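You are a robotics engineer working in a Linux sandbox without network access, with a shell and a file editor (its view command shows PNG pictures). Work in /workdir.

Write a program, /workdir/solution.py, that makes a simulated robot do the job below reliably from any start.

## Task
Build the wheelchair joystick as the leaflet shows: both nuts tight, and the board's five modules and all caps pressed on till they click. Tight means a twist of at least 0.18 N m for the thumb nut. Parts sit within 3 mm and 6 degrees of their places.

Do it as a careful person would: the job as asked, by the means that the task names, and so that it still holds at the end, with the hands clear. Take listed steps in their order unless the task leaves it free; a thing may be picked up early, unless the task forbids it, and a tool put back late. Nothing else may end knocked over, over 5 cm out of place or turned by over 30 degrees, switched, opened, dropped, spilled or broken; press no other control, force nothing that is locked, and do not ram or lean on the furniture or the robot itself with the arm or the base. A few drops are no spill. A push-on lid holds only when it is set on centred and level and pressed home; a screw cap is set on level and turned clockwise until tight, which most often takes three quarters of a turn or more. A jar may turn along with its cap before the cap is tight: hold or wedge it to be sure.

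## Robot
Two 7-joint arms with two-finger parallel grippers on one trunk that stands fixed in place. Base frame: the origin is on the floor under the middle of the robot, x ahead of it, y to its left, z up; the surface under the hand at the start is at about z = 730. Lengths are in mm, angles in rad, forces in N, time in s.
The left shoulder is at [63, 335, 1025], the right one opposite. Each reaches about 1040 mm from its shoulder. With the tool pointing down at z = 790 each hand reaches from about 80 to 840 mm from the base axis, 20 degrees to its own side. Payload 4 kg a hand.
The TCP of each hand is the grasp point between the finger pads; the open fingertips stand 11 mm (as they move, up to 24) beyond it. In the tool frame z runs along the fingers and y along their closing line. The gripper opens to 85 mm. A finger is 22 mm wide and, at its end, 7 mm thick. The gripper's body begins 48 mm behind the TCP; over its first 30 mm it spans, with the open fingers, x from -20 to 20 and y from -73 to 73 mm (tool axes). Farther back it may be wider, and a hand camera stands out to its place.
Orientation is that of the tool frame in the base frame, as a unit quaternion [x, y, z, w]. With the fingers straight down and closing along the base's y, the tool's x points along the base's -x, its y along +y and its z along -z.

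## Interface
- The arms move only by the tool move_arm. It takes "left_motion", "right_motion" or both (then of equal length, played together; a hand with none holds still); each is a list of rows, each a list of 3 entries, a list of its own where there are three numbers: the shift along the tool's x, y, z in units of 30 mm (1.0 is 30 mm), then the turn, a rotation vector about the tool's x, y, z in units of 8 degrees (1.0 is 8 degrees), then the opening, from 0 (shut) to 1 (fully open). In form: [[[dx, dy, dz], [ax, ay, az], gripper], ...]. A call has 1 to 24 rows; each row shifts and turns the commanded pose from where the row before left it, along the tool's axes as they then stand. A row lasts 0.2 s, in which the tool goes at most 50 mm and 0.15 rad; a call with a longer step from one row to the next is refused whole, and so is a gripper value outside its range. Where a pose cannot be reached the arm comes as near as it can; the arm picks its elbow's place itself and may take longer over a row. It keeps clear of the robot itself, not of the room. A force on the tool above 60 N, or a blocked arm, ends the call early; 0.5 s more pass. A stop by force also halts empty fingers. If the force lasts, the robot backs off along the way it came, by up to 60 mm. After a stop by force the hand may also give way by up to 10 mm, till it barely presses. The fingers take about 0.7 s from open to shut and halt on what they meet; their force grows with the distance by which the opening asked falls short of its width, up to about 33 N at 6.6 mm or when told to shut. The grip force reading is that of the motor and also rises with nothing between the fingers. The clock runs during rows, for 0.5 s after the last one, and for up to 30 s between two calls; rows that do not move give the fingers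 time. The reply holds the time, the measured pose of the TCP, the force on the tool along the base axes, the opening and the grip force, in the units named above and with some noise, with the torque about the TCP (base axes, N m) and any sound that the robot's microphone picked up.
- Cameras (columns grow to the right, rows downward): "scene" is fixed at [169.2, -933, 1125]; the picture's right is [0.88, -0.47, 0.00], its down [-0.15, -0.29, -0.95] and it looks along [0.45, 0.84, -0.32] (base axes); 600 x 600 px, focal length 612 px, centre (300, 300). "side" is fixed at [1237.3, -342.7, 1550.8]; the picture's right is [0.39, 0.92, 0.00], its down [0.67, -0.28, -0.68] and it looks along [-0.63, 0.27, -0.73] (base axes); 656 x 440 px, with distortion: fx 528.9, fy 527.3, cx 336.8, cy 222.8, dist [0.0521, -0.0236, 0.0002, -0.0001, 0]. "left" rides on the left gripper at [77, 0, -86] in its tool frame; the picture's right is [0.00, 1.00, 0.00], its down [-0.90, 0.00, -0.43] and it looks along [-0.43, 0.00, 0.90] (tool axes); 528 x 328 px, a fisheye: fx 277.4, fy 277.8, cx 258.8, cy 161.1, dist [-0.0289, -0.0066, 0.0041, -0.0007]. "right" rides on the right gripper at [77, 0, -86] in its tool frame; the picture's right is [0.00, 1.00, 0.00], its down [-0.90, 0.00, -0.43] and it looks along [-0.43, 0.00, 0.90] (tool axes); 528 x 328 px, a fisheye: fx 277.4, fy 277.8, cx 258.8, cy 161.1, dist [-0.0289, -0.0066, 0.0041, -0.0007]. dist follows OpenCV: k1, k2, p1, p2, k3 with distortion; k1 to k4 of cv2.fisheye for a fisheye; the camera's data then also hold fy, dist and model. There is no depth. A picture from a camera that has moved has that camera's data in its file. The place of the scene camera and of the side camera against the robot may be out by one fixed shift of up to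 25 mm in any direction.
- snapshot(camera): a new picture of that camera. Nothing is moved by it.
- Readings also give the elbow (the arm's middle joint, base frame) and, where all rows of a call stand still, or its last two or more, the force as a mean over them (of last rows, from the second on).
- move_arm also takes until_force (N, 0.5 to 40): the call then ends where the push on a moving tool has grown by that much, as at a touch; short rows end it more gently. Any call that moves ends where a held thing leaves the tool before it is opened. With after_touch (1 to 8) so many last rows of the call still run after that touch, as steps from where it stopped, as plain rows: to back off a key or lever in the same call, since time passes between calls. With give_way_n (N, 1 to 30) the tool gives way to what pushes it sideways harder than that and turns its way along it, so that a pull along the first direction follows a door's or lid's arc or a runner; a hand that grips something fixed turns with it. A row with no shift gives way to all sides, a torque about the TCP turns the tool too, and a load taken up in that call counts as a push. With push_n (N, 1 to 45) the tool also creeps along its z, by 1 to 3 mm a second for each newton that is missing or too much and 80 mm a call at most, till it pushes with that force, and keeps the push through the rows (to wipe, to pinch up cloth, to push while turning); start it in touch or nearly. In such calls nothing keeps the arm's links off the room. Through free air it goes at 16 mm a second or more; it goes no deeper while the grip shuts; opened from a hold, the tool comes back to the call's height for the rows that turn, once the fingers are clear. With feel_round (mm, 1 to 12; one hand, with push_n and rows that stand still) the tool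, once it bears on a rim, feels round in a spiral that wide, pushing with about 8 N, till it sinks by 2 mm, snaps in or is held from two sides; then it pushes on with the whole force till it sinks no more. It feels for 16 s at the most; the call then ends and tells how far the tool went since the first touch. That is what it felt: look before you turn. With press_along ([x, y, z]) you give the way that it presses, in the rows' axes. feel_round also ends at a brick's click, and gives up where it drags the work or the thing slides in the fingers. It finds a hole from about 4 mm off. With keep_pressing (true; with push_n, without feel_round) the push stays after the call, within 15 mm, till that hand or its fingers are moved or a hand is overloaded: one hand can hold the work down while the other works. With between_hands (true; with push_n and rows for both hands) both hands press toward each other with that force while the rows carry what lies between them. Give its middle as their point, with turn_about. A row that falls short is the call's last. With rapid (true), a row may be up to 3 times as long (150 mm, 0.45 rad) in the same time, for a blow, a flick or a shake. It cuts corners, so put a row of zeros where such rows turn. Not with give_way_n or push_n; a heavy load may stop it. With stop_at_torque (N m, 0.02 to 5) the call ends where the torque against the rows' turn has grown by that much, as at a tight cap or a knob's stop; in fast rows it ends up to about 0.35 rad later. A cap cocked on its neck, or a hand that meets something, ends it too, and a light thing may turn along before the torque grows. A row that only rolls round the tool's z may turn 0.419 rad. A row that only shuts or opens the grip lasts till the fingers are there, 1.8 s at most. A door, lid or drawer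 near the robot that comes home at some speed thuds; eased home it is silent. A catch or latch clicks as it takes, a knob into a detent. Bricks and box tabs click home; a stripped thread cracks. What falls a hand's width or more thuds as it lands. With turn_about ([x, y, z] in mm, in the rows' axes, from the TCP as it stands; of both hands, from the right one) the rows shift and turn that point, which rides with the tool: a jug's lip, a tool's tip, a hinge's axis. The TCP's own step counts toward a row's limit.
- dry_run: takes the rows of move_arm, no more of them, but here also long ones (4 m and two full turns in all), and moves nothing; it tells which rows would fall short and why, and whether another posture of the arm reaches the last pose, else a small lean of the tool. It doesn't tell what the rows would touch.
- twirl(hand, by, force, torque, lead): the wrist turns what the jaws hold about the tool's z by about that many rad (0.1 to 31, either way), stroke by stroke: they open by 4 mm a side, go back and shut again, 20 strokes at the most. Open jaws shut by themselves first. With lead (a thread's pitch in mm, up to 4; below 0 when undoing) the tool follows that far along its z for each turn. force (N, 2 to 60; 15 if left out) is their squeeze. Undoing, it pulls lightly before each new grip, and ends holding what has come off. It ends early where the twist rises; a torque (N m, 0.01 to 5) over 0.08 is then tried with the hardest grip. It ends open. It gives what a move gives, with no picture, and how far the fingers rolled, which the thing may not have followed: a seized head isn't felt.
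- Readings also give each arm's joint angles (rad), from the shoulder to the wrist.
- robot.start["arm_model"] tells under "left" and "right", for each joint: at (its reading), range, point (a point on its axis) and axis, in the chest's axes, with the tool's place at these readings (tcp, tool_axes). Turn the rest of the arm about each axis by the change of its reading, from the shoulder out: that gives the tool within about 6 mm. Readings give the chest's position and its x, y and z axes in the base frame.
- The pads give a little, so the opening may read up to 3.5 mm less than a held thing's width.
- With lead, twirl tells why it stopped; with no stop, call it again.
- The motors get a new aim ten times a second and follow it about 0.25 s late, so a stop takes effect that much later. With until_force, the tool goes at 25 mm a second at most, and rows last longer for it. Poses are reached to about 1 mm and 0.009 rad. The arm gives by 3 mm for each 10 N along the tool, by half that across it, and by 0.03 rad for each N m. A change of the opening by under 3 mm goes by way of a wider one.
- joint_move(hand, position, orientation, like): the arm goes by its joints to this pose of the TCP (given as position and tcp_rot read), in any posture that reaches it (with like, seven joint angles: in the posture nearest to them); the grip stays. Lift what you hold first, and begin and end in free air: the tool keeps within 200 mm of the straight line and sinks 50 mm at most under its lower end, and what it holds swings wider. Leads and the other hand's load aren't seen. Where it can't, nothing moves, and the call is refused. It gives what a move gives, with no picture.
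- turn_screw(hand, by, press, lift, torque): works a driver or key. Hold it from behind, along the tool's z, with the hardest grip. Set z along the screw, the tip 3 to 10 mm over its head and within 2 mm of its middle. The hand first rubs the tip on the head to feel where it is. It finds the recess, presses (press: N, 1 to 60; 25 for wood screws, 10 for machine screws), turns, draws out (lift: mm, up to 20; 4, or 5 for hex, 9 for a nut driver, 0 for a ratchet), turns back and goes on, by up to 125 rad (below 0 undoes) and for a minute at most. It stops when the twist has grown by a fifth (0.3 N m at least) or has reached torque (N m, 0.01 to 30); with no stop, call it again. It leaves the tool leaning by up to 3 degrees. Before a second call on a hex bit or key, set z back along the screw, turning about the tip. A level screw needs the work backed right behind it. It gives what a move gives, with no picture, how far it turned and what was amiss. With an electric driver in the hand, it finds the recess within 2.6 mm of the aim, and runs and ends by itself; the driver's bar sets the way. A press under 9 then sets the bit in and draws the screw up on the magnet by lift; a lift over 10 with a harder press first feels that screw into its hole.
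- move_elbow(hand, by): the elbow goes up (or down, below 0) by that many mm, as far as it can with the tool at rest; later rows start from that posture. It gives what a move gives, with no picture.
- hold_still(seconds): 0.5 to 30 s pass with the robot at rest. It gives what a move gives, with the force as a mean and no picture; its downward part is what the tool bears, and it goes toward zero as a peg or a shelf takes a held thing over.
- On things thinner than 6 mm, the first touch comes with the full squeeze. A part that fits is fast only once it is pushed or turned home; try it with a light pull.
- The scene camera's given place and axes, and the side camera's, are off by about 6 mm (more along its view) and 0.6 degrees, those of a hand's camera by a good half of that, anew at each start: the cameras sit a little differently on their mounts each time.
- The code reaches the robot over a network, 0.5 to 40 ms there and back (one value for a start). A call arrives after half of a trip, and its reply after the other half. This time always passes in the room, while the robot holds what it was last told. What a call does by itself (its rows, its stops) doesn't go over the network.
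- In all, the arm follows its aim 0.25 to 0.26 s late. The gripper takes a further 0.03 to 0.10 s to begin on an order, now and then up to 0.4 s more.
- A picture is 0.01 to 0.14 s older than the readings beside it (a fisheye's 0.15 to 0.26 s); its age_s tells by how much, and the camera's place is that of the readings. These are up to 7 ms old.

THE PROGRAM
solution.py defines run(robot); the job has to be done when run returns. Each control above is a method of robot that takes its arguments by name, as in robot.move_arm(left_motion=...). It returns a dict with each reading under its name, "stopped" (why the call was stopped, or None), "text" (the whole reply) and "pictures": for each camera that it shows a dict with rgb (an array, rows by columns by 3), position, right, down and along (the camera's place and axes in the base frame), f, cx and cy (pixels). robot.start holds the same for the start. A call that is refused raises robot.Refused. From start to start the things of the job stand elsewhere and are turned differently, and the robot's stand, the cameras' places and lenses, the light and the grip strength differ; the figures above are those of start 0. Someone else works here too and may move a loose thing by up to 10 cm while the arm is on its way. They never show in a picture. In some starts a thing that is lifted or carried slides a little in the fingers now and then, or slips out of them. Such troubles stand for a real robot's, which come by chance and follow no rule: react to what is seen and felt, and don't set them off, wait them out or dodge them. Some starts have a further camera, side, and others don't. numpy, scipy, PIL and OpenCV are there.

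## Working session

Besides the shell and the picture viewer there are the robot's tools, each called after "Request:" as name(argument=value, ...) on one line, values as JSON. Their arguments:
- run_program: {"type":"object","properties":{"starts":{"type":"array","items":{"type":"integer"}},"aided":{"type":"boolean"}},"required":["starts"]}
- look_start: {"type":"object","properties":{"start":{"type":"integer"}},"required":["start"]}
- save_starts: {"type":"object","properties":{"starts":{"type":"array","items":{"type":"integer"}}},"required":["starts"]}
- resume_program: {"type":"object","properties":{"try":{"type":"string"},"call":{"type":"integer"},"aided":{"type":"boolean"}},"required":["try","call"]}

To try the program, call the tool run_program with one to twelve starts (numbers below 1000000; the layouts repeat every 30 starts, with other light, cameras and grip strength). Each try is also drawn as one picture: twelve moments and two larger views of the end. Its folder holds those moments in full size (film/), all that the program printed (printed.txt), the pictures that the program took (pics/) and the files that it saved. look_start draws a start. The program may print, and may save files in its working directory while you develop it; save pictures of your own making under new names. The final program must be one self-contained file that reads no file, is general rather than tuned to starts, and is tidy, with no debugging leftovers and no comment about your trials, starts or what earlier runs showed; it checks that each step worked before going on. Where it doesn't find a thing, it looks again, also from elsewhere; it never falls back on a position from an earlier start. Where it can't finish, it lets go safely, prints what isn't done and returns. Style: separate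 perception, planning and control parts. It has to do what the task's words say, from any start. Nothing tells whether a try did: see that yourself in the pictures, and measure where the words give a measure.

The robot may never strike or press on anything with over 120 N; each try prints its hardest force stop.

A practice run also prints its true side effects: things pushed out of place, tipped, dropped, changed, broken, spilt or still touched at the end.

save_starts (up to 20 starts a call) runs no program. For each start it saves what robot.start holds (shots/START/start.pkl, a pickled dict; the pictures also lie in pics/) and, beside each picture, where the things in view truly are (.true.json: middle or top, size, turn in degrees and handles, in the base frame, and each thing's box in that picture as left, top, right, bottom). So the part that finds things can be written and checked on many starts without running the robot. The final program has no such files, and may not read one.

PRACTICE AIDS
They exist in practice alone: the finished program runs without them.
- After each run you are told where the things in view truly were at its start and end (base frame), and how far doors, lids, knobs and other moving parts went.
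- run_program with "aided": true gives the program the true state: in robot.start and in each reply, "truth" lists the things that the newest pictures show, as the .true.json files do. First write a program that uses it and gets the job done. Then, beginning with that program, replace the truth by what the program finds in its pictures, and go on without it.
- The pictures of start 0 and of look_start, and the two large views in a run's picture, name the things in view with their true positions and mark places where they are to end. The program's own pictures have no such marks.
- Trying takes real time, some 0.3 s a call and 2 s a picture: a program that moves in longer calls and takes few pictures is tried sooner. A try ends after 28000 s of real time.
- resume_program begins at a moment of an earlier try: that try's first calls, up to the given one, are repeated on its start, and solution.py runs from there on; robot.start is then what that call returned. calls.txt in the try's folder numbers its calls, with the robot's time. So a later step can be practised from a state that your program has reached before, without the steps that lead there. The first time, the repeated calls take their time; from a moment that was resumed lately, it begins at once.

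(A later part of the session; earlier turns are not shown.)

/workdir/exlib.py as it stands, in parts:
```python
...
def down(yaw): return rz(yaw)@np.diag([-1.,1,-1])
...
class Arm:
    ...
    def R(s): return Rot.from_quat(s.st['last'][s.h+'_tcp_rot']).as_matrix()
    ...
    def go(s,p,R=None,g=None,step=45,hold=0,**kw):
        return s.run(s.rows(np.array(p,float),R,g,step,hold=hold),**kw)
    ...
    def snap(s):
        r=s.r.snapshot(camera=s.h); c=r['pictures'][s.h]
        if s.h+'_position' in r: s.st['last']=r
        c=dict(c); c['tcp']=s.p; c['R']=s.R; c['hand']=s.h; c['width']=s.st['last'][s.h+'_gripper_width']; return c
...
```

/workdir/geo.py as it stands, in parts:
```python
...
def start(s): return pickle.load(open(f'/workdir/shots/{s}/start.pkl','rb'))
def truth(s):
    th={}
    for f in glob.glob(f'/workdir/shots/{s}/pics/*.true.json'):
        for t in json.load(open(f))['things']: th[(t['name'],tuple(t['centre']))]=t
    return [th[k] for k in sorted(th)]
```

View /workdir/tmp/a.png

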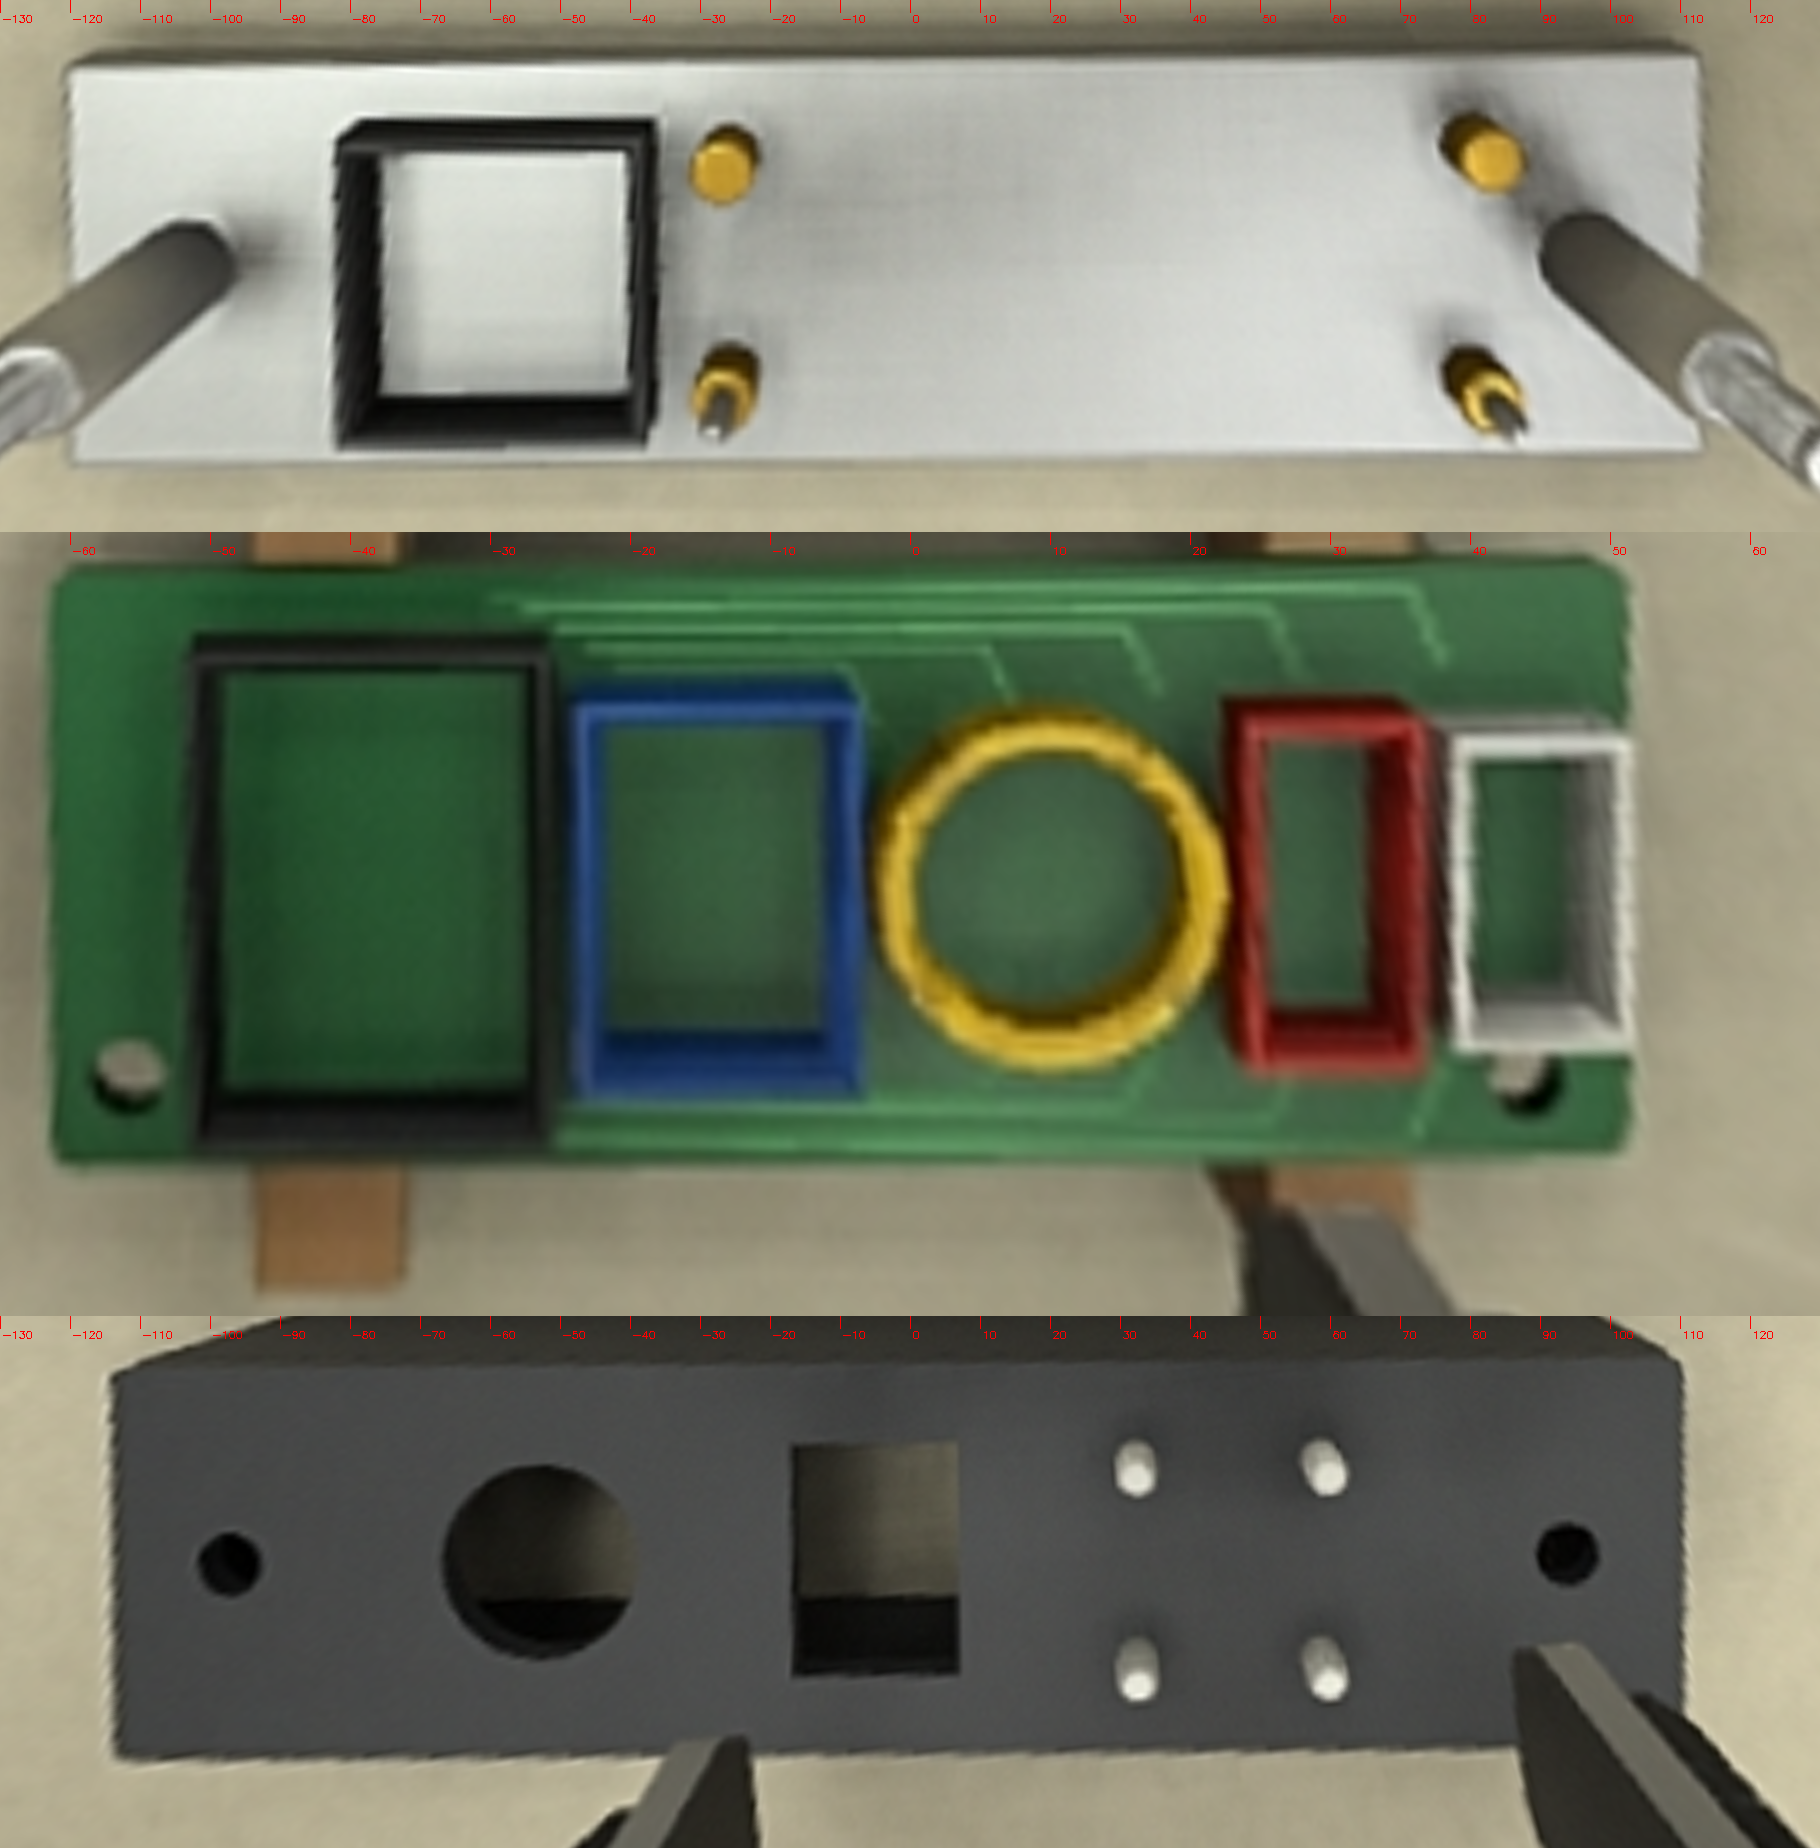

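```bash
cd /workdir; python3 -c "
from geo import *
from scipy.spatial.transform import Rotation as Rot
np.set_printoptions(precision=4,suppress=True)
for f in ['runs/006_start9/pics.pkl']:
  pics=pickle.load(open(f,'rb'))
  for h in ('left','right'):
    P=np.array([p['R'].T@(p['position']-p['tcp']) for p in pics if p['hand']==h])
    A=np.array([p['R'].T@np.c_[p['right'],p['down'],p['along']] for p in pics if p['hand']==h])
    print(h,P.mean(0),P.std(0)); print(A.mean(0),A.std(0).max())
for s in range(8):
    d=start(s)
    for h in ('left','right'):
        p=d['pictures'][h]; R=Rot.from_quat(d[h+'_tcp_rot']).as_matrix()
        print(s,h,R.T@(p['position']-d[h+'_position']),R.T@p['right'],R.T@p['along'])
"
```

```text
left [ 76.9377  -0.094  -85.9338] [0.3868 0.4301 0.1805]
[[ 0.0004 -0.9027 -0.4304]
 [ 1.      0.0003  0.0003]
 [-0.0001 -0.4304  0.9027]] 0.0007876309937357336
right [ 76.9224  -0.1154 -86.4368] [0.3518 0.3991 0.1794]
[[ 0.0006 -0.9025 -0.4306]
 [ 1.      0.0004  0.0006]
 [-0.0004 -0.4306  0.9025]] 0.0008828054888079579
0 left [ 76.4   0.6 -86.1] [ 0.0016  1.     -0.0001] [-0.4285  0.0008  0.9036]
0 right [ 77.    0.6 -86.2] [0.0017 1.     0.    ] [-0.4286  0.0007  0.9035]
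1 left [ 76.9   0.9 -85.6] [-0.001   1.      0.0003] [-0.4305 -0.0007  0.9025]
1 right [ 77.3287   0.4452 -86.2548] [ 0.0006  1.     -0.0003] [-0.4296  0.0005  0.9031]
2 left [ 77.8   0.3 -86. ] [0.0005 1.     0.0005] [-0.4305 -0.0003  0.9026]
2 right [ 77.5  -0.5 -86.3] [0.0008 1.     0.0004] [-0.4313  0.      0.9022]
3 left [ 76.1  -0.3 -85.5] [ 0.0003  1.     -0.0001] [-0.4301  0.0003  0.9028]
3 right [ 76.401    0.4472 -86.3   ] [ 0.002   1.     -0.0002] [-0.4303  0.001   0.9028]
4 left [ 76.5   0.3 -85.9] [0.0012 1.     0.0006] [-0.4297  0.      0.903 ]
4 right [ 76.5   0.8 -86.3] [0.001  1.     0.0007] [-0.43   -0.0001  0.9028]
5 left [ 76.9282   0.6    -85.954 ] [-0.0017  1.      0.0018] [-0.4306 -0.0023  0.9026]
5 right [ 77.6008   0.3448 -86.4   ] [0.0001 1.     0.0007] [-0.4317 -0.0006  0.902 ]
6 left [ 77.3   0.5 -86.2] [-0.0009  1.      0.0002] [-0.4286 -0.0006  0.9035]
6 right [ 77.3266  -0.2    -86.7548] [-0.0005  1.      0.001 ] [-0.4276 -0.001   0.904 ]
7 left [ 76.799   -0.5536 -85.8   ] [ 0.0007  1.     -0.0016] [-0.4312  0.0017  0.9022]
7 right [ 75.8266  -0.3    -86.7518] [-0.0005  1.     -0.0007] [-0.4302  0.0004  0.9028]
```

```bash
cd /workdir; cat exlib.py > solution.py; cat >> solution.py <<'EOF'
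def run(robot):
    np.set_printoptions(precision=4,suppress=True)
    st={'last':robot.start}
    L=Arm(robot,'left',st);Rr=Arm(robot,'right',st)
    A=Rr
    def rep(n):
        for i in range(n):
            st['last']=robot.hold_still(seconds=0.5)
            c=A.snap(); print(A.p,c['position'],c['right'],A.R.T@(c['position']-A.p),st['last']['chest position'],A.q)
    rep(3)
    for p,y in (([500,-200,900],90),([500,-200,900],180),([500,-200,900],270),([650,-100,900],270),([650,-100,900],180),([350,-400,900],180),([350,-400,900],90)):
        A.go(p,down(np.radians(y)),hold=2); print(p,y); rep(2)
EOF
```

```text
(no output)
```

Request:
run_program(starts=[2], aided=true)

```text
start 2: the program ran to its end; ended at 40 s after 41 calls; force stops 0; side effects: none; picture: runs/007_start2/film.png
truly, at the start (base frame, mm): joystick base middle [650.0, -119.0, 760.0], turned -93.0 degrees; stick unit middle [515.0, -28.0, 777.0], turned 135.0 degrees; centring cone middle [728.0, -80.0, 736.0], turned 85.0 degrees; stick gaiter middle [451.0, -185.0, 745.0], turned -56.0 degrees; gaiter ring middle [600.0, -457.0, 735.0], turned -90.0 degrees; goalpost handle middle [438.0, -479.0, 748.0], turned 115.0 degrees; circuit board middle [547.0, 190.0, 748.0], turned -86.0 degrees; joystick cover middle [656.0, 146.0, 752.0], turned -84.0 degrees; handle cap middle [713.0, -368.0, 739.0], turned 87.0 degrees; plug-in fuse middle [402.0, 403.0, 739.0], turned 20.0 degrees; radio module middle [741.0, 100.0, 740.0], turned -80.0 degrees; buzzer middle [586.0, 17.0, 738.0], turned -175.0 degrees; relay middle [511.0, 288.0, 739.0], turned 124.0 degrees; display middle [475.0, 99.0, 744.0], turned 166.0 degrees; thumb nut middle [498.0, -258.0, 737.0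], turned 50.0 degrees; thumb nut middle [544.0, -363.0, 737.0], turned 8.0 degrees
truly, at the end (base frame, mm): joystick base middle [650.0, -119.0, 760.0], turned -93.0 degrees; stick unit middle [515.0, -28.0, 777.0], turned 135.0 degrees; centring cone middle [728.0, -80.0, 736.0], turned 85.0 degrees; stick gaiter middle [451.0, -185.0, 745.0], turned -56.0 degrees; gaiter ring middle [600.0, -457.0, 735.0], turned -90.0 degrees; goalpost handle middle [438.0, -479.0, 748.0], turned 115.0 degrees; circuit board middle [547.0, 190.0, 748.0], turned -86.0 degrees; joystick cover middle [656.0, 146.0, 752.0], turned -84.0 degrees; handle cap middle [713.0, -368.0, 739.0], turned 87.0 degrees; plug-in fuse middle [402.0, 403.0, 739.0], turned 20.0 degrees; radio module middle [741.0, 100.0, 740.0], turned -80.0 degrees; buzzer middle [586.0, 17.0, 738.0], turned -175.0 degrees; relay middle [511.0, 288.0, 739.0], turned 124.0 degrees; display middle [475.0, 99.0, 744.0], turned 166.0 degrees; thumb nut middle [498.0, -258.0, 737.0], turned 50.0 degrees; thumb nut middle [544.0, -363.0, 737.0], turned 8.0 degrees
9.2 -277.2  985.6] [-1.     -0.0013  0.0005] [ 77.6561   0.5    -86.32  ] [-0.1, 0.1, 1024.7] [ 0.686  0.552  0.604  1.707 -0.365  0.998 -1.52 ]
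[ 499.7 -199.3  899.6] [ 499.2 -277.2  985.6] [-1.     -0.0013  0.0005] [ 77.6564   0.5    -86.22  ] [-0.1, 0.1, 1024.7] [ 0.686  0.552  0.604  1.707 -0.365  0.998 -1.52 ]
[500, -200, 900] 180
[ 499.9 -199.1  899.5] [ 576.1 -200.1  986. ] [-0.0021 -1.      0.0033] [ 76.2022   1.1936 -86.4956] [-0.1, 0.1, 1024.7] [ 0.414  0.506  0.185  1.695 -0.106  0.951 -0.192]
[ 499.9 -199.1  899.5] [ 576.1 -200.1  986. ] [-0.0021 -1.      0.0033] [ 76.2022   1.1936 -86.4956] [-0.1, 0.1, 1024.7] [ 0.414  0.506  0.185  1.695 -0.106  0.951 -0.192]
[500, -200, 900] 270
[ 500.1 -200.3  900.4] [ 499.3 -123.8  986.5] [ 1.     -0.0033  0.0046] [ 76.3761  -0.6506 -86.2112] [-0.1, 0.1, 1024.7] [ 0.145  0.515 -0.208  1.688  0.129  0.948  1.166]
[ 500.1 -200.3  900.4] [ 499.3 -123.7  986.5] [ 1.     -0.0033  0.0045] [ 76.4761  -0.6509 -86.2113] [-0.1, 0.1, 1024.7] [ 0.145  0.515 -0.208  1.688  0.129  0.948  1.166]
[650, -100, 900] 270
[ 649.7 -100.7  899.8] [648.8 -24.5 986.2] [ 1.     -0.0032  0.0044] [ 76.0754  -0.7485 -86.5112] [-0.1, 0.1, 1024.7] [ 0.297  0.902 -0.183  0.93   0.152  1.316  1.117]
[ 649.7 -100.7  899.7] [648.8 -24.5 986.2] [ 1.     -0.0032  0.0044] [ 76.0752  -0.7481 -86.6112] [-0.1, 0.1, 1024.7] [ 0.297  0.902 -0.185  0.93   0.152  1.316  1.117]
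[650, -100, 900] 180
[ 649.8 -100.   899.4] [ 726.3 -100.5  985.8] [ 0.003  -1.     -0.0023] [ 76.3248   0.6327 -86.554 ] [-0.1, 0.1, 1024.7] [ 0.424  0.897  0.14   0.929 -0.115  1.323 -0.305]
[ 649.8 -100.   899.4] [ 726.2 -100.6  985.8] [ 0.003  -1.     -0.0023] [ 76.2244   0.7323 -86.554 ] [-0.1, 0.1, 1024.7] [ 0.424  0.897  0.14   0.929 -0.115  1.323 -0.305]
[350, -400, 900] 180
[ 349.6 -400.1  899.6] [ 426.  -400.6  985.7] [ 0.0029 -1.     -0.0025] [ 76.2254   0.6329 -86.2538] [-0.1, 0.1, 1024.7] [-0.033  0.195  0.246  2.194 -0.072  0.763  0.328]
[ 349.6 -400.1  899.7] [ 426.  -400.6  985.8] [ 0.0029 -1.     -0.0025] [ 76.2254   0.6329 -86.2538] [-0.1, 0.1, 1024.7] [-0.033  0.195  0.246  2.194 -0.072  0.763  0.328]
[350, -400, 900] 90
[ 350.3 -400.3  899.7] [ 349.5 -477.8  986. ] [-1.     -0.0021 -0.0034] [ 77.4978   0.7751 -86.3022] [-0.1, 0.1, 1024.7] [ 0.194  0.204  0.513  2.203 -0.145  0.764 -1.154]
[ 350.3 -400.3  899.7] [ 349.5 -477.8  986. ] [-1.     -0.0021 -0.0034] [ 77.4978   0.7751 -86.3022] [-0.1, 0.1, 1024.7] [ 0.194  0.204  0.513  2.203 -0.145  0.764 -1.154]
```

```bash
cd /workdir; mkdir -p src; cat > src/00_head.py <<'EOF'
"""Builds the wheelchair joystick of the leaflet with two arms and their hand cameras.

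The file has five parts: the shapes of the things, perception (finds and measures them in
pictures), planning (grasps, free places, routes), control (moves the arms) and the job.
Lengths are in mm, angles in rad, forces in N. A pose is a 4 x 4 matrix in the base frame.
"""
import itertools
import math
from dataclasses import dataclass, field

import cv2
import numpy as np
from scipy import ndimage
from scipy.optimize import linear_sum_assignment
from scipy.spatial.transform import Rotation

TABLE = 730.0
HANDS = ("left", "right")
UP = np.array([0.0, 0.0, 1.0])


# ======================================================================================
# Geometry
# ======================================================================================

def wrap(angle, period=2 * math.pi):
    return (angle + period / 2) % period - period / 2


def pose(x=0.0, y=0.0, z=0.0, yaw=0.0):
    c, s = math.cos(yaw), math.sin(yaw)
    return np.array([[c, -s, 0, x], [s, c, 0, y], [0, 0, 1, z], [0, 0, 0, 1.0]])


def rigid(shift=(0, 0, 0), turn=(0, 0, 0)):
    """The pose with this shift and this rotation vector."""
    T = np.eye(4)
    T[:3, :3] = cv2.Rodrigues(np.asarray(turn, float))[0]
    T[:3, 3] = shift
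    return T


def inverse(T):
    out = np.eye(4)
    out[:3, :3] = T[:3, :3].T
    out[:3, 3] = -T[:3, :3].T @ T[:3, 3]
    return out


def apply(T, points):
    return np.asarray(points, float) @ T[:3, :3].T + T[:3, 3]


def shifted(T, shift):
    out = T.copy()
    out[:3, 3] += shift
    return out


def turn_of(T):
    return Rotation.from_matrix(T[:3, :3]).as_rotvec()


def yaw_of(T):
    return math.atan2(T[1, 0], T[0, 0])


def lean_of(T):
    return math.acos(min(1.0, max(-1.0, T[2, 2])))


def unit(v):
    return v / (np.linalg.norm(v, axis=-1, keepdims=True) + 1e-12)


EOF
cat > src/10_shape.py <<'EOF'
# ======================================================================================
# Shapes: boxes and turned profiles, in a frame at the middle of each thing's foot
# ======================================================================================

class Shape:
    """A rigid thing as coloured boxes and rings, which can be ray traced and has edges."""

    SPACING = 1.6

    def __init__(self):
        self.boxes, self.rings, self.lines, self.circles = [], [], [], []
        self.box_colours, self.ring_colours = [], []

    def block(self, x, y, z, colour):
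        """A box without edges of its own; x, y and z are pairs of limits."""
        self.boxes.append(np.array([x, y, z], float).T)
        self.box_colours.append(colour)
        return self

    def outline(self, x, y, z):
        corners = [(x[0], y[0], z), (x[1], y[0], z), (x[1], y[1], z), (x[0], y[1], z)]
        self.lines += [(corners[i - 1], corners[i]) for i in range(4)]
        return self

    def cage(self, x, y, z):
        self.lines += [((a, b, z[0]), (a, b, z[1])) for a in x for b in y]
        return self.outline(x, y, z[0]).outline(x, y, z[1])

    def box(self, x, y, z, colour):
        return self.block(x, y, z, colour).cage(x, y, z)

    def label(self, x, y, z, colour):
        return self.block(x, y, (z - 0.1, z + 0.05), colour).outline(x, y, z + 0.05)

    def frame(self, x, y, z, wall, colour):
        """Four walls round the opening x by y."""
        xo, yo = (x[0] - wall, x[1] + wall), (y[0] - wall, y[1] + wall)
        for xs, ys in (((xo[0], x[0]), yo), ((x[1], xo[1]), yo), (x, (yo[0], y[0])), (x, (y[1], yo[1]))):
            self.block(xs, ys, z, colour)
        return self.cage(xo, yo, z).outline(x, y, z[0]).outline(x, y, z[1])

    def turned(self, x, y, profile, colour):
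        """A surface round the vertical through (x, y); the profile lists (radius, height)."""
        for a, b in zip(profile, profile[1:]):
            self.rings.append((x, y, *a, *b))
            self.ring_colours.append(colour)
        self.circles += [(x, y, r, z) for r, z in profile if r > 0]
        return self

    def spot(self, x, y, radius, z, colour):
        return self.turned(x, y, [(radius, z + 0.08), (0, z + 0.08)], colour)

    def finish(self):
        self.boxes = np.array(self.boxes, float).reshape(-1, 2, 3)
        self.rings = np.array(self.rings, float).reshape(-1, 6)
        self.colours = np.array(self.box_colours + self.ring_colours, float)
        points, tangents = [], []
        for a, b in np.array(self.lines, float).reshape(-1, 2, 3):
            length = np.linalg.norm(b - a)
            count = int(np.clip(length / self.SPACING, 2, 40))
            points.append(a + np.outer(np.linspace(0, 1, count + 2)[1:-1], b - a))
            tangents.append(np.tile((b - a) / length, (count, 1)))
        for x, y, r, z in self.circles:
            angles = np.linspace(0, 2 * math.pi, int(np.clip(6.3 * r / self.SPACING, 10, 60)), False)
            c, s = np.cos(angles), np.sin(angles)
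            points.append(np.c_[x + r * c, y + r * s, np.full_like(c, z)])
            tangents.append(np.c_[-s, c, 0 * c])
        self.points, self.tangents = np.vstack(points), np.vstack(tangents)
        self.low, self.high = self.points.min(0), self.points.max(0)
        self.corners = np.array(list(itertools.product(*zip(self.low, self.high))))
        self.middle = (self.low + self.high) / 2
        self.radius = np.linalg.norm(self.high - self.middle) + 0.5
        return self

    def edges(self, eye):
        """Points and directions of the creases and of the outlines as seen from eye."""
        points, tangents = [self.points], [self.tangents]
        for x, y, r0, z0, r1, z1 in self.rings:
            if abs(z1 - z0) < 3.5:
                continue
            away = math.hypot(eye[0] - x, eye[1] - y)
            cosine = (r0 + (r1 - r0) * (eye[2] - z0) / (z1 - z0)) / max(away, 1e-6)
            if abs(cosine) > 0.97:
                continue
            share = np.linspace(0, 1, int(np.clip(abs(z1 - z0) / self.SPACING, 2, 20)) + 2)[1:-1]
            for side in (-1, 1):
                angle = math.atan2(eye[1] - y, eye[0] - x) + side * math.acos(cosine)
                a, b = (np.array([x + r * math.cos(angle), y + r * math.sin(angle), z])
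                        for r, z in ((r0, z0), (r1, z1)))
                points.append(a + np.outer(share, b - a))
                tangents.append(np.tile(unit(b - a), (len(share), 1)))
        return np.vstack(points), np.vstack(tangents)

    def trace(self, eye, rays):
        """For rays from eye: the distance to the first hit, its colour and its normal."""
        depth, which, normal = np.full(len(rays), np.inf), np.zeros(len(rays), int), np.zeros((len(rays), 3))
        rays = np.where(np.abs(rays) < 1e-9, 1e-9, rays)

        def keep(index, hit, distance, normals):
            hit = np.flatnonzero(hit & (distance > 0) & (distance < depth))
            depth[hit], which[hit], normal[hit] = distance[hit], index, normals(hit)

        for index, (low, high) in enumerate(self.boxes):
            t0, t1 = (low - eye) / rays, (high - eye) / rays
            near, far = np.minimum(t0, t1), np.maximum(t0, t1).min(1)
            enter = near.max(1)
            keep(index, enter < far, enter, lambda i: np.eye(3)[near[i].argmax(1)])
        dx, dy, dz = rays.T
        for index, (x, y, r0, z0, r1, z1) in enumerate(self.rings, len(self.boxes)):
            ex, ey = eye[0] - x, eye[1] - y
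            if z0 == z1:
                t = (z0 - eye[2]) / dz
                r = np.hypot(ex + t * dx, ey + t * dy)
                keep(index, (r - r0) * (r - r1) <= 0, t, lambda i: UP)
                continue
            slope = (r1 - r0) / (z1 - z0)
            r = r0 + slope * (eye[2] - z0)
            a = dx * dx + dy * dy - (slope * dz) ** 2 + 1e-12
            b = ex * dx + ey * dy - r * slope * dz
            square = b * b - a * (ex * ex + ey * ey - r * r)
            root = np.sqrt(np.maximum(square, 0))
            for t in ((-b - root) / a, (-b + root) / a):
                z = eye[2] + t * dz
                keep(index, (square > 0) & ((z - z0) * (z - z1) <= 0), t,
                     lambda i: unit(np.c_[ex + t[i] * dx[i], ey + t[i] * dy[i], -slope * (r0 + slope * (z[i] - z0))]))
        normal *= -np.sign((normal * rays).sum(1))[:, None]
        return depth, self.colours[which], normal


EOF
cat > src/30_view.py <<'EOF'
# ======================================================================================
# Perception: pictures, and what a scene of shapes would look like in them
# ======================================================================================

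CAMERA_PLACE = np.array([77.0, 0.0, -86.0])
CAMERA_AXES = np.array([[0, -0.9026, -0.4305], [1, 0, 0], [0, -0.4305, 0.9026]])


class Mount:
    """Where a hand camera sits on its tool; refined by calibration."""

    def __init__(self):
        self.pose = np.eye(4)
        self.pose[:3, :3], self.pose[:3, 3] = Rotation.from_matrix(CAMERA_AXES).as_matrix(), CAMERA_PLACE


class View:
    """One picture of a hand camera, with the pose and the opening of its tool."""

    def __init__(self, picture, position, opening, mount):
        self.rgb = picture["rgb"].astype(np.float32)
        self.focal = np.array([picture["f"], picture["fy"]])
        self.centre = np.array([picture["cx"], picture["cy"]])
        self.distortion = np.array(picture["dist"], float)
        axes = np.column_stack([picture["right"], picture["down"], picture["along"]])
        self.tool = np.eye(4)
        self.tool[:3, :3] = Rotation.from_matrix(axes @ CAMERA_AXES.T).as_matrix()
        self.tool[:3, 3] = position
        self.opening, self.mount = opening, mount

    @property
    def pose(self):
        return self.tool @ self.mount.pose

    @property
    def eye(self):
        return self.pose[:3, 3]

    def _bend(self, angle):
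        return angle * np.polyval(np.r_[self.distortion[::-1], 1.0], angle * angle)

    def pixels(self, local):
        """Pixels of points that are given in the camera's own frame."""
        across = np.hypot(local[..., 0], local[..., 1]) + 1e-9
        scale = self._bend(np.minimum(np.arctan2(across, local[..., 2]), 1.5)) / across
        return local[..., :2] * scale[..., None] * self.focal + self.centre

    def project(self, points):
        return self.pixels(apply(inverse(self.pose), points))

    def rays(self, pixels):
        plane = (np.asarray(pixels, float) - self.centre) / self.focal
        bent = np.linalg.norm(plane, axis=-1, keepdims=True) + 1e-9
        angles = np.linspace(0, 1.5, 300)
        angle = np.interp(bent, self._bend(angles), angles)
        return np.concatenate([plane / bent * np.sin(angle), np.cos(angle)], -1) @ self.pose[:3, :3].T

    def at_height(self, pixels, z):
        rays = self.rays(pixels)
        return self.eye + rays * ((z - self.eye[2]) / np.minimum(rays[..., 2:], -1e-3))

    def holds(self, pixels, margin=4):
        """Whether pixels lie in the picture and inside the lens's dark corners."""
        rows, columns = self.rgb.shape[:2]
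        u, v = pixels[..., 0], pixels[..., 1]
        return ((u >= margin) & (u < columns - 1 - margin) & (v >= margin) & (v < rows - 1 - margin)
                & (np.linalg.norm(pixels - self.centre, axis=-1) < 272 - margin))

    def sample(self, pixels, image=None):
        image = self.rgb if image is None else image
        grid = np.ascontiguousarray(pixels, np.float32).reshape(len(pixels), -1, 2)
        values = cv2.remap(image, grid, None, cv2.INTER_CUBIC, borderMode=cv2.BORDER_REPLICATE)
        return values.reshape(pixels.shape[:-1] + image.shape[2:])

    def fingers(self):
        return finger_shape(self.opening), self.tool


def render(scene, eye, rays):
    """Distance, colour and index into scene (a list of shape and pose; -1: table) along rays."""
    depth = np.where(rays[:, 2] < -1e-3, (TABLE - eye[2]) / np.minimum(rays[:, 2], -1e-3), 1e5) + 0.01
    colour, owner = np.tile(TABLE_TOP, (len(rays), 1)), np.full(len(rays), -1)
    for index, (shape, T) in enumerate(scene):
        towards = apply(T, shape.middle) - eye
        near = np.flatnonzero(towards @ towards - (rays @ towards) ** 2 < shape.radius ** 2)
        if len(near):
            distance, paint, normal = shape.trace(apply(inverse(T), eye), rays[near] @ T[:3, :3])
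            first = distance < depth[near]
            light = 0.58 + 0.42 * (normal[first] @ T[2, :3])
            hit = near[first]
            depth[hit], colour[hit], owner[hit] = distance[first], paint[first] * light[:, None], index
    return depth, colour, owner


@dataclass
class Edges:
    """Visible edge points of a shape in one view, and where the picture has them."""
    view: View
    points: np.ndarray
    normals: np.ndarray
    contrast: np.ndarray
    pixels: np.ndarray
    weights: np.ndarray = None


def visible_edges(view, shape, T, others=()):
    """The edges of shape at T that view should show, with the change of colour across each."""
    eye = view.eye
    points, tangents = shape.edges(apply(inverse(T), eye))
    world = apply(T, points)
    pixels = view.project(world)
    along = view.project(world + 0.1 * tangents @ T[:3, :3].T) - pixels
    distance = np.linalg.norm(world - eye, axis=1)
    seen = view.holds(pixels) & (np.linalg.norm(along, axis=1) * distance > 0.03 * view.focal[0])
    points, pixels, distance = points[seen], pixels[seen], distance[seen]
    normals = unit(along[seen]) @ np.array([[0.0, 1.0], [-1.0, 0.0]])
    steps = np.array([-0.15, 0.15, -1.2, 1.2, -3.0, 3.0])[:, None, None]
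    rays = view.rays((pixels + steps * normals).reshape(-1, 2))
    depth, colour, owner = render([(shape, T), view.fingers(), *others], eye, rays)
    depth, colour, owner = depth.reshape(6, -1), colour.reshape(6, -1, 3), owner.reshape(6, -1)
    own = (np.abs(depth[:2] - distance) < 1.5) & (owner[:2] == 0)
    contrast = (colour[1] - colour[0] + colour[3] - colour[2]) / 2
    stepped = np.abs(depth[0] - depth[1]) > 3
    keep = own.any(0) & (depth[:2].min(0) > distance - 1.5) & (owner != 1).all(0)
    keep &= stepped | (np.linalg.norm(colour[1] - colour[0], axis=1) > 4)
    return Edges(view, points[keep], normals[keep], contrast[keep], pixels[keep])


def edge_strength(gradient, contrast):
    """How well colour gradients (points, ..., 3) agree with the expected contrasts (points, 3)."""
    shape = (len(contrast),) + (1,) * (gradient.ndim - 2)
    trust = np.clip((np.linalg.norm(contrast, axis=1) - 25) / 50, 0, 0.85).reshape(shape)
    signed = (gradient * unit(contrast).reshape(shape + (3,))).sum(-1)
    return trust * np.maximum(signed, 0) + (1 - trust) * np.linalg.norm(gradient, axis=-1) * np.where(
        signed < 0, 1 - trust, 1)


def snap_edges(edges, reach):
    """Moves each edge point to the best matching edge of the picture within reach pixels."""
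    steps = np.arange(-reach - 1, reach + 1.01, 0.5)
    normals = edges.normals[:, None, None]
    sideways = normals[..., ::-1] * [1, -1] * np.array([-1.0, 0.0, 1.0])[:, None]
    profile = edges.view.sample(edges.pixels[:, None, None] + normals * steps[:, None, None] + sideways).mean(2)
    strength = edge_strength(profile[:, 2:] - profile[:, :-2], edges.contrast)
    left, mid, right = strength[:, :-2], strength[:, 1:-1], strength[:, 2:]
    offsets = steps[2:-2]
    merit = np.where((mid > left) & (mid >= right), np.sqrt(mid) * np.exp(-0.5 * (offsets / reach) ** 2), 0)
    best = np.arange(len(merit)), merit.argmax(1)
    curvature = np.minimum(left[best] - 2 * mid[best] + right[best], -1e-6)
    offset = offsets[best[1]] + 0.25 * np.clip((left[best] - right[best]) / curvature, -1, 1)
    weights = np.where(merit[best] > 0, np.clip((mid[best] - 2.5) / 18, 0, 1), 0)
    return Edges(edges.view, edges.points, edges.normals, edges.contrast,
                 edges.pixels + offset[:, None] * edges.normals, weights)


def edge_errors(edges, camera_from_shape):
    return ((edges.view.pixels(apply(camera_from_shape, edges.points)) - edges.pixels) * edges.normals).sum(1)


def robust_solve(errors, weights, spread, scale, start=None, rounds=4):
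    """Parameters that make errors(parameters) small; spread is how far each may be from zero."""
    x = np.zeros(len(spread)) if start is None else start.copy()
    here = errors(x)
    steps = np.minimum(spread, 1.0) * 1e-3
    slope = np.column_stack([(errors(x + d) - here) / h for d, h in zip(np.diag(steps), steps)])
    for _ in range(rounds):
        trust = weights / (1 + (here / scale) ** 2) ** 2
        normal = slope.T @ (slope * trust[:, None]) + np.diag(1 / spread ** 2)
        x -= np.linalg.solve(normal, slope.T @ (trust * here) + x / spread ** 2)
        here = errors(x)
    return x, here


EOF
cat > dev_shapes.py <<'EOF'
# parametric shapes for measuring
TABLE_TOP=np.array([185.,180,150])
STEEL=(195,197,195); BLACK=(48,48,48); BRASS=(215,165,50); WHITE=(225,225,215); HOLE=(25,25,22); GREY=(135,138,138)
RED=(175,42,38); BLUE=(48,85,175); YELLOW=(235,195,45); GREEN=(45,140,75); ORANGE=(205,100,45); PCB=(48,105,58); WOOD=(175,125,78); LABEL=(215,215,215); DARK=(72,74,76)
def span(c,s): return (c-s/2,c+s/2)
def finger_tip(opening):
    return 10.6+math.sqrt(57.15**2-(opening/2-4.9)**2)-43.04
_fs={}
def finger_shape(opening):
    k=round(opening)
    if k not in _fs:
        s=Shape(); h=k/2; tip=finger_tip(k)
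        for side in(-1,1):
            s.box((-14,14),sorted((side*(h-2.5),side*(h+16))),(tip-40,tip+3),BLACK)
            s.box((-23,23),sorted((side*(h-5),side*75)),(-60,tip-33),BLACK)
        s.box((-24,24),(-60,60),(-90,-45),BLACK)
        _fs[k]=s.finish()
    return _fs[k]
PAR={}
def par(name,**kw):
    def deco(f): PAR[name]=(f,kw); return f
    return deco
@par('joystick base',t=5,sx=-58,si=37,w=2.5,sh=14,px=102,pr=7,ph=43,sr=4,st=61,x0=-26,x1=84,y0=17,br=4.5,bh=14,nr=2,nh=22)
def _(p):
    s=Shape().box((-120,120),(-30,30),(0,p.t),STEEL).frame(span(p.sx,p.si),span(0,p.si),(p.t,p.sh),p.w,BLACK)
    for x in(-p.px,p.px): s.turned(x,0,[(p.pr,p.t),(p.pr,p.ph),(p.sr,p.ph),(p.sr,p.st),(0,p.st)],STEEL)
    for x in(p.x0,p.x1):
        for y in(-p.y0,p.y0): s.turned(x,y,[(p.br,p.t),(p.br,p.bh),(0,p.bh)],BRASS)
        s.turned(x,-p.y0,[(p.nr,p.bh),(p.nr,p.nh),(0,p.nh)],STEEL)
    return s
@par('circuit board',t=2,h=8,w=1.6,d=-36,dx=23,dy=33,r=-10,rx=17,ry=25,b=15,br=10.5,f=36.5,fx=9,fy=22,a=52,ax=9,ay=19,h0=-55,h1=54,hy=-16,hr=2.8)
def _(p):
    s=Shape().box((-61,61),(-23,23),(0,p.t),PCB)
    for c,x,y,col in((p.d,p.dx,p.dy,BLACK),(p.r,p.rx,p.ry,BLUE),(p.f,p.fx,p.fy,RED),(p.a,p.ax,p.ay,WHITE)): s.frame(span(c,x),span(0,y),(p.t,p.h),p.w,col)
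    s.turned(p.b,0,[(p.br+p.w,p.t),(p.br+p.w,p.h),(p.br,p.h),(p.br,p.t)],YELLOW)
    for x in(p.h0,p.h1): s.spot(x,p.hy,p.hr,p.t,(100,100,85))
    return s
@par('joystick cover',h=36,px=102,pr=4.8,sx=-56,sr=15,d=-4,dx=26,dy=36,x0=36,x1=64,y0=15,nr=2.8,nh=45)
def _(p):
    s=Shape().box((-120,120),(-30,30),(0,p.h),DARK)
    for x in(-p.px,p.px): s.spot(x,0,p.pr,p.h,HOLE)
    s.spot(p.sx,0,p.sr,p.h,(55,55,45)).label(span(p.d,p.dx),span(0,p.dy),p.h,(55,55,45))
    for x in(p.x0,p.x1):
        for y in(-p.y0,p.y0): s.turned(x,y,[(p.nr,p.h),(p.nr,p.nh),(0,p.nh)],WHITE)
    return s
@par('stick unit',w=36,h=20,r=5,h1=70,r2=4,h2=94)
def _(p): return Shape().box(span(0,p.w),span(0,p.w),(0,p.h),GREY).turned(0,0,[(p.r,p.h),(p.r,p.h1),(p.r2,p.h1),(p.r2,p.h2),(0,p.h2)],STEEL)
@par('centring cone',r=12,h1=9,r2=8.5,h=13,ri=5.6)
def _(p): return Shape().turned(0,0,[(p.r,0),(p.r,p.h1),(p.r2,p.h),(p.ri,p.h)],WHITE).spot(0,0,p.ri,p.h,(80,80,70))
def module(p,c,l): return Shape().box(span(0,p.x),span(0,p.y),(0,p.h),c).label(span(0,p.lx),span(0,p.ly),p.h,l)
@par('plug-in fuse',x=8,y=21,h=19,lx=4.8,ly=13)
def _(p): return module(p,RED,LABEL)
@par('radio module',x=8,y=18,h=21,lx=4.8,ly=11)
def _(p): return module(p,WHITE,LABEL)
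@par('relay',x=16,y=24,h=19,lx=9.6,ly=14.5)
def _(p): return module(p,BLUE,LABEL)
@par('display',x=22,y=32,h=28,lx=13,ly=25)
def _(p): return module(p,BLACK,(125,175,130))
@par('buzzer',r=10,h=16,ri=2)
def _(p): return Shape().turned(0,0,[(p.r,0),(p.r,p.h),(0,p.h)],YELLOW).spot(0,0,p.ri,p.h,HOLE)
@par('thumb nut',r=13,h=14,rb=7,ri=4.7)
def _(p): return Shape().turned(0,0,[(p.r,0),(p.r,p.h),(p.rb,p.h)],BLACK).turned(0,0,[(p.rb,p.h),(p.ri,p.h)],BRASS).spot(0,0,p.ri,p.h,HOLE)
@par('stick gaiter',r=24,h1=3,r2=18,r3=8.5,h=31,ri=6)
def _(p): return Shape().turned(0,0,[(p.r,0),(p.r,p.h1),(p.r2,p.h1),(p.r3,p.h),(p.ri,p.h)],BLACK).spot(0,0,p.ri,p.h,(5,5,5))
@par('gaiter ring',r=27,h=11,ri=20)
def _(p): return Shape().turned(0,0,[(p.r,0),(p.r,p.h),(p.ri,p.h),(p.ri,3)],STEEL)
@par('goalpost handle',x=26,y=86,t=12,w=10,h=36,ri=4.2)
def _(p):
    s=Shape().box(span(0,p.x),span(0,p.y),(0,p.t),ORANGE).spot(0,0,p.ri,p.t,(70,25,10))
    for k in(-1,1): s.box(span(0,p.x),span(k*(p.y-p.w)/2,p.w),(p.t,p.h),ORANGE)
    return s
@par('handle cap',r=10,h1=15.5,r2=8.5,h=18)
def _(p): return Shape().turned(0,0,[(p.r,0),(p.r,p.h1),(p.r2,p.h),(0,p.h)],BLACK)
@par('cap',r=9,h1=12,r2=7.5,h=14)
def _(p): return Shape().turned(0,0,[(p.r,0),(p.r,p.h1),(p.r2,p.h),(0,p.h)],BLUE)
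from types import SimpleNamespace as NS
def make(name,**kw):
    f,d=PAR[name]; return f(NS(**{**d,**kw})).finish()
EOF
cat > dev1.py <<'EOF'
for f in ['src/00_head.py','src/10_shape.py','dev_shapes.py','src/30_view.py']: exec(open(f).read())
import pickle,geo
np.set_printoptions(precision=3,suppress=True,linewidth=160)
def overlay(view,items,scale=3,pad=15,raw=False):
    px=np.vstack([view.project(apply(T,s.corners)) for s,T in items]); lo=np.maximum(px.min(0)-pad,0).astype(int); hi=np.minimum(px.max(0)+pad,[527,327]).astype(int)
    im=cv2.resize(view.rgb[lo[1]:hi[1],lo[0]:hi[0],::-1].astype(np.uint8),None,fx=scale,fy=scale,interpolation=cv2.INTER_CUBIC)
    for i,(s,T) in enumerate(items):
        e=visible_edges(view,s,T,items[:i]+items[i+1:])
        for p in ((e.pixels-lo+0.5)*scale-0.5): cv2.circle(im,(int(p[0]*16),int(p[1]*16)),12,(255,0,255),-1,cv2.LINE_AA,4)
    return im[::-1,::-1].copy()
def tile(ims,path,W=1800):
    rows=[];cur=[];w=0
    for im in ims:
        if cur and w+im.shape[1]>W: rows.append(cur);cur=[];w=0
        cur.append(im[:,:W]);w+=im.shape[1]
    rows.append(cur); out=[]
    for r in rows:
        h=max(i.shape[0] for i in r); a=np.hstack([np.pad(i,((0,h-i.shape[0]),(0,0),(0,0))) for i in r]); out.append(np.pad(a,((0,0),(0,W-a.shape[1]),(0,0))))
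    cv2.imwrite(path,np.vstack(out))
EOF
cat > t1.py <<'EOF'
exec(open('dev1.py').read())
pics=pickle.load(open('runs/006_start9/pics.pkl','rb'))
M={h:Mount() for h in HANDS}
off=np.mean([p['tcp']-(p['position']-p['R']@CAMERA_PLACE) for p in pics],0); print(off)
V=[]
for p in pics:
    v=View(p,p['tcp'],p['width'],M[p['hand']]); v.tool[:3,3]=p['position']-v.tool[:3,:3]@CAMERA_PLACE+off; v.name=p['name']; v.hand=p['hand']; V.append(v)
T={t['name']:pose(*t['centre'][:2],t['foot_top_z'][0],np.radians(t['yaw'])) for t in geo.truth(9)}
T['thumb nut']=pose(629,105,730); T['cap']=pose(466,-139,730)
S={n:make(n) for n in PAR}
def calib(h,names,reaches):
  for reach in reaches:
    E=[]
    for n in names:
        for v in V:
            if v.hand==h and np.linalg.norm(v.eye-T[n][:3,3])<260:
                e=visible_edges(v,S[n],T[n])
                if len(e.points)>15: E.append((n,snap_edges(e,reach)))
    def err(x):
        m=M[h].pose@rigid(x[:3],x[3:6]); P={n:T[n]@pose(x[6+3*i],x[7+3*i],0,x[8+3*i]) for i,n in enumerate(names)}
        return np.concatenate([edge_errors(e,inverse(e.view.tool@m)@P[n]) for n,e in E])
    w=np.concatenate([e.weights for n,e in E])
    x,r=robust_solve(err,w,np.array([10]*3+[.03]*3+[5,5,.1]*len(names)),reach/2.5)
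    M[h].pose=M[h].pose@rigid(x[:3],x[3:6])
    for i,n in enumerate(names): T[n]=T[n]@pose(x[6+3*i],x[7+3*i],0,x[8+3*i])
    d=inverse(Mount().pose)@M[h].pose
    print(h,reach,len(r),np.median(abs(r[w>0.3])),d[:3,3],np.degrees(turn_of(d)))
if __name__=='__main__':
  calib('left',['joystick base','joystick cover','relay','plug-in fuse','buzzer','display','stick unit','circuit board'],[10,10,8,8,6,6,4,4,3,3])
  calib('right',['stick gaiter','gaiter ring','handle cap','goalpost handle','cap'],[10,10,8,8,6,6,4,4,3,3])
  for n in T: print(n,T[n][:3,3],np.degrees(yaw_of(T[n])))
  pickle.dump(({h:M[h].pose for h in M},T),open('tmp/cal.pkl','wb'))
  tile([overlay(V[i],[(S[V[i].name],T[V[i].name])],s) for i,s in((3,3.5),(16,4),(24,3),(9,3),(15,3))],'tmp/a.png')
EOF
time python3 t1.py
```

```text
[-0.446 -0.061 -0.02 ]
left 10 27125 1.6686291617999136 [ 2.366  1.142 -4.79 ] [-0.021  0.059  0.195]
left 10 26727 1.152777692531517 [ 2.676  1.552 -6.336] [-0.039  0.123  0.334]
left 8 26662 1.059681925147607 [ 2.672  1.653 -6.499] [-0.044  0.131  0.379]
left 8 26632 1.0441426555457611 [ 2.66   1.671 -6.514] [-0.043  0.135  0.387]
left 6 26631 0.9789658372226105 [ 2.676  1.671 -6.573] [-0.063  0.131  0.404]
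left 6 26613 0.9767919329740316 [ 2.684  1.67  -6.584] [-0.066  0.128  0.407]
left 4 26617 0.879505333994886 [ 2.712  1.643 -6.633] [-0.09   0.122  0.416]
left 4 26623 0.8804771366938402 [ 2.722  1.631 -6.649] [-0.097  0.12   0.419]
left 3 26621 0.7992556062985514 [ 2.735  1.627 -6.661] [-0.102  0.118  0.423]
left 3 26625 0.7996229763483292 [ 2.74   1.631 -6.665] [-0.101  0.117  0.425]
right 10 4955 1.3659626374840526 [ 1.762 -0.416  6.238] [-0.577 -0.073 -0.101]
right 10 4852 0.9551514748717487 [ 1.487 -0.117  7.468] [-0.464  0.102 -0.2  ]
right 8 4819 0.843935002964957 [ 1.447 -0.016  7.627] [-0.404  0.12  -0.233]
right 8 4818 0.836768780455456 [ 1.429 -0.01   7.633] [-0.404  0.125 -0.236]
right 6 4818 0.7544778348508648 [1.372 0.199 7.687] [-0.308  0.14  -0.251]
right 6 4817 0.7484077909422404 [1.368 0.211 7.676] [-0.304  0.14  -0.257]
right 4 4816 0.6525735047772881 [1.42  0.356 7.718] [-0.243  0.116 -0.29 ]
right 4 4817 0.6405716980935005 [1.414 0.362 7.719] [-0.241  0.118 -0.294]
right 3 4814 0.5352499188775235 [1.456 0.422 7.745] [-0.22   0.103 -0.311]
right 3 4814 0.5309866691721612 [1.455 0.427 7.751] [-0.22   0.105 -0.314]
buzzer [305.286 305.161 730.   ] 20.486141404541602
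centring cone [607.  34. 730.] -77.0
circuit board [391.856 374.162 744.   ] -68.06069667042216
display [436.84 242.05 730.  ] -39.017146522011615
gaiter ring [ 464.136 -405.125  730.   ] -85.83572528844475
goalpost handle [ 620.326 -173.435  730.   ] 33.72193431935874
handle cap [ 408.879 -115.592  730.   ] 90.27500225407094
joystick base [449.479  65.604 730.   ] 123.81478269459654
joystick cover [742.69  373.086 730.   ] -176.03736357534999
plug-in fuse [465.509 519.694 730.   ] 55.55705897758867
radio module [363. 206. 730.] 112.0
relay [385.155 246.909 730.   ] -137.61421990137916
stick gaiter [ 543.234 -101.706  730.   ] 92.79134830607622
stick unit [311.678  71.83  730.   ] 59.07926071306038
thumb nut [629. 105. 730.] 0.0
cap [ 468.861 -145.418  730.   ] 0.30313946057458796
real	0m44.628s
user	0m46.801s
sys	0m0.986s
```

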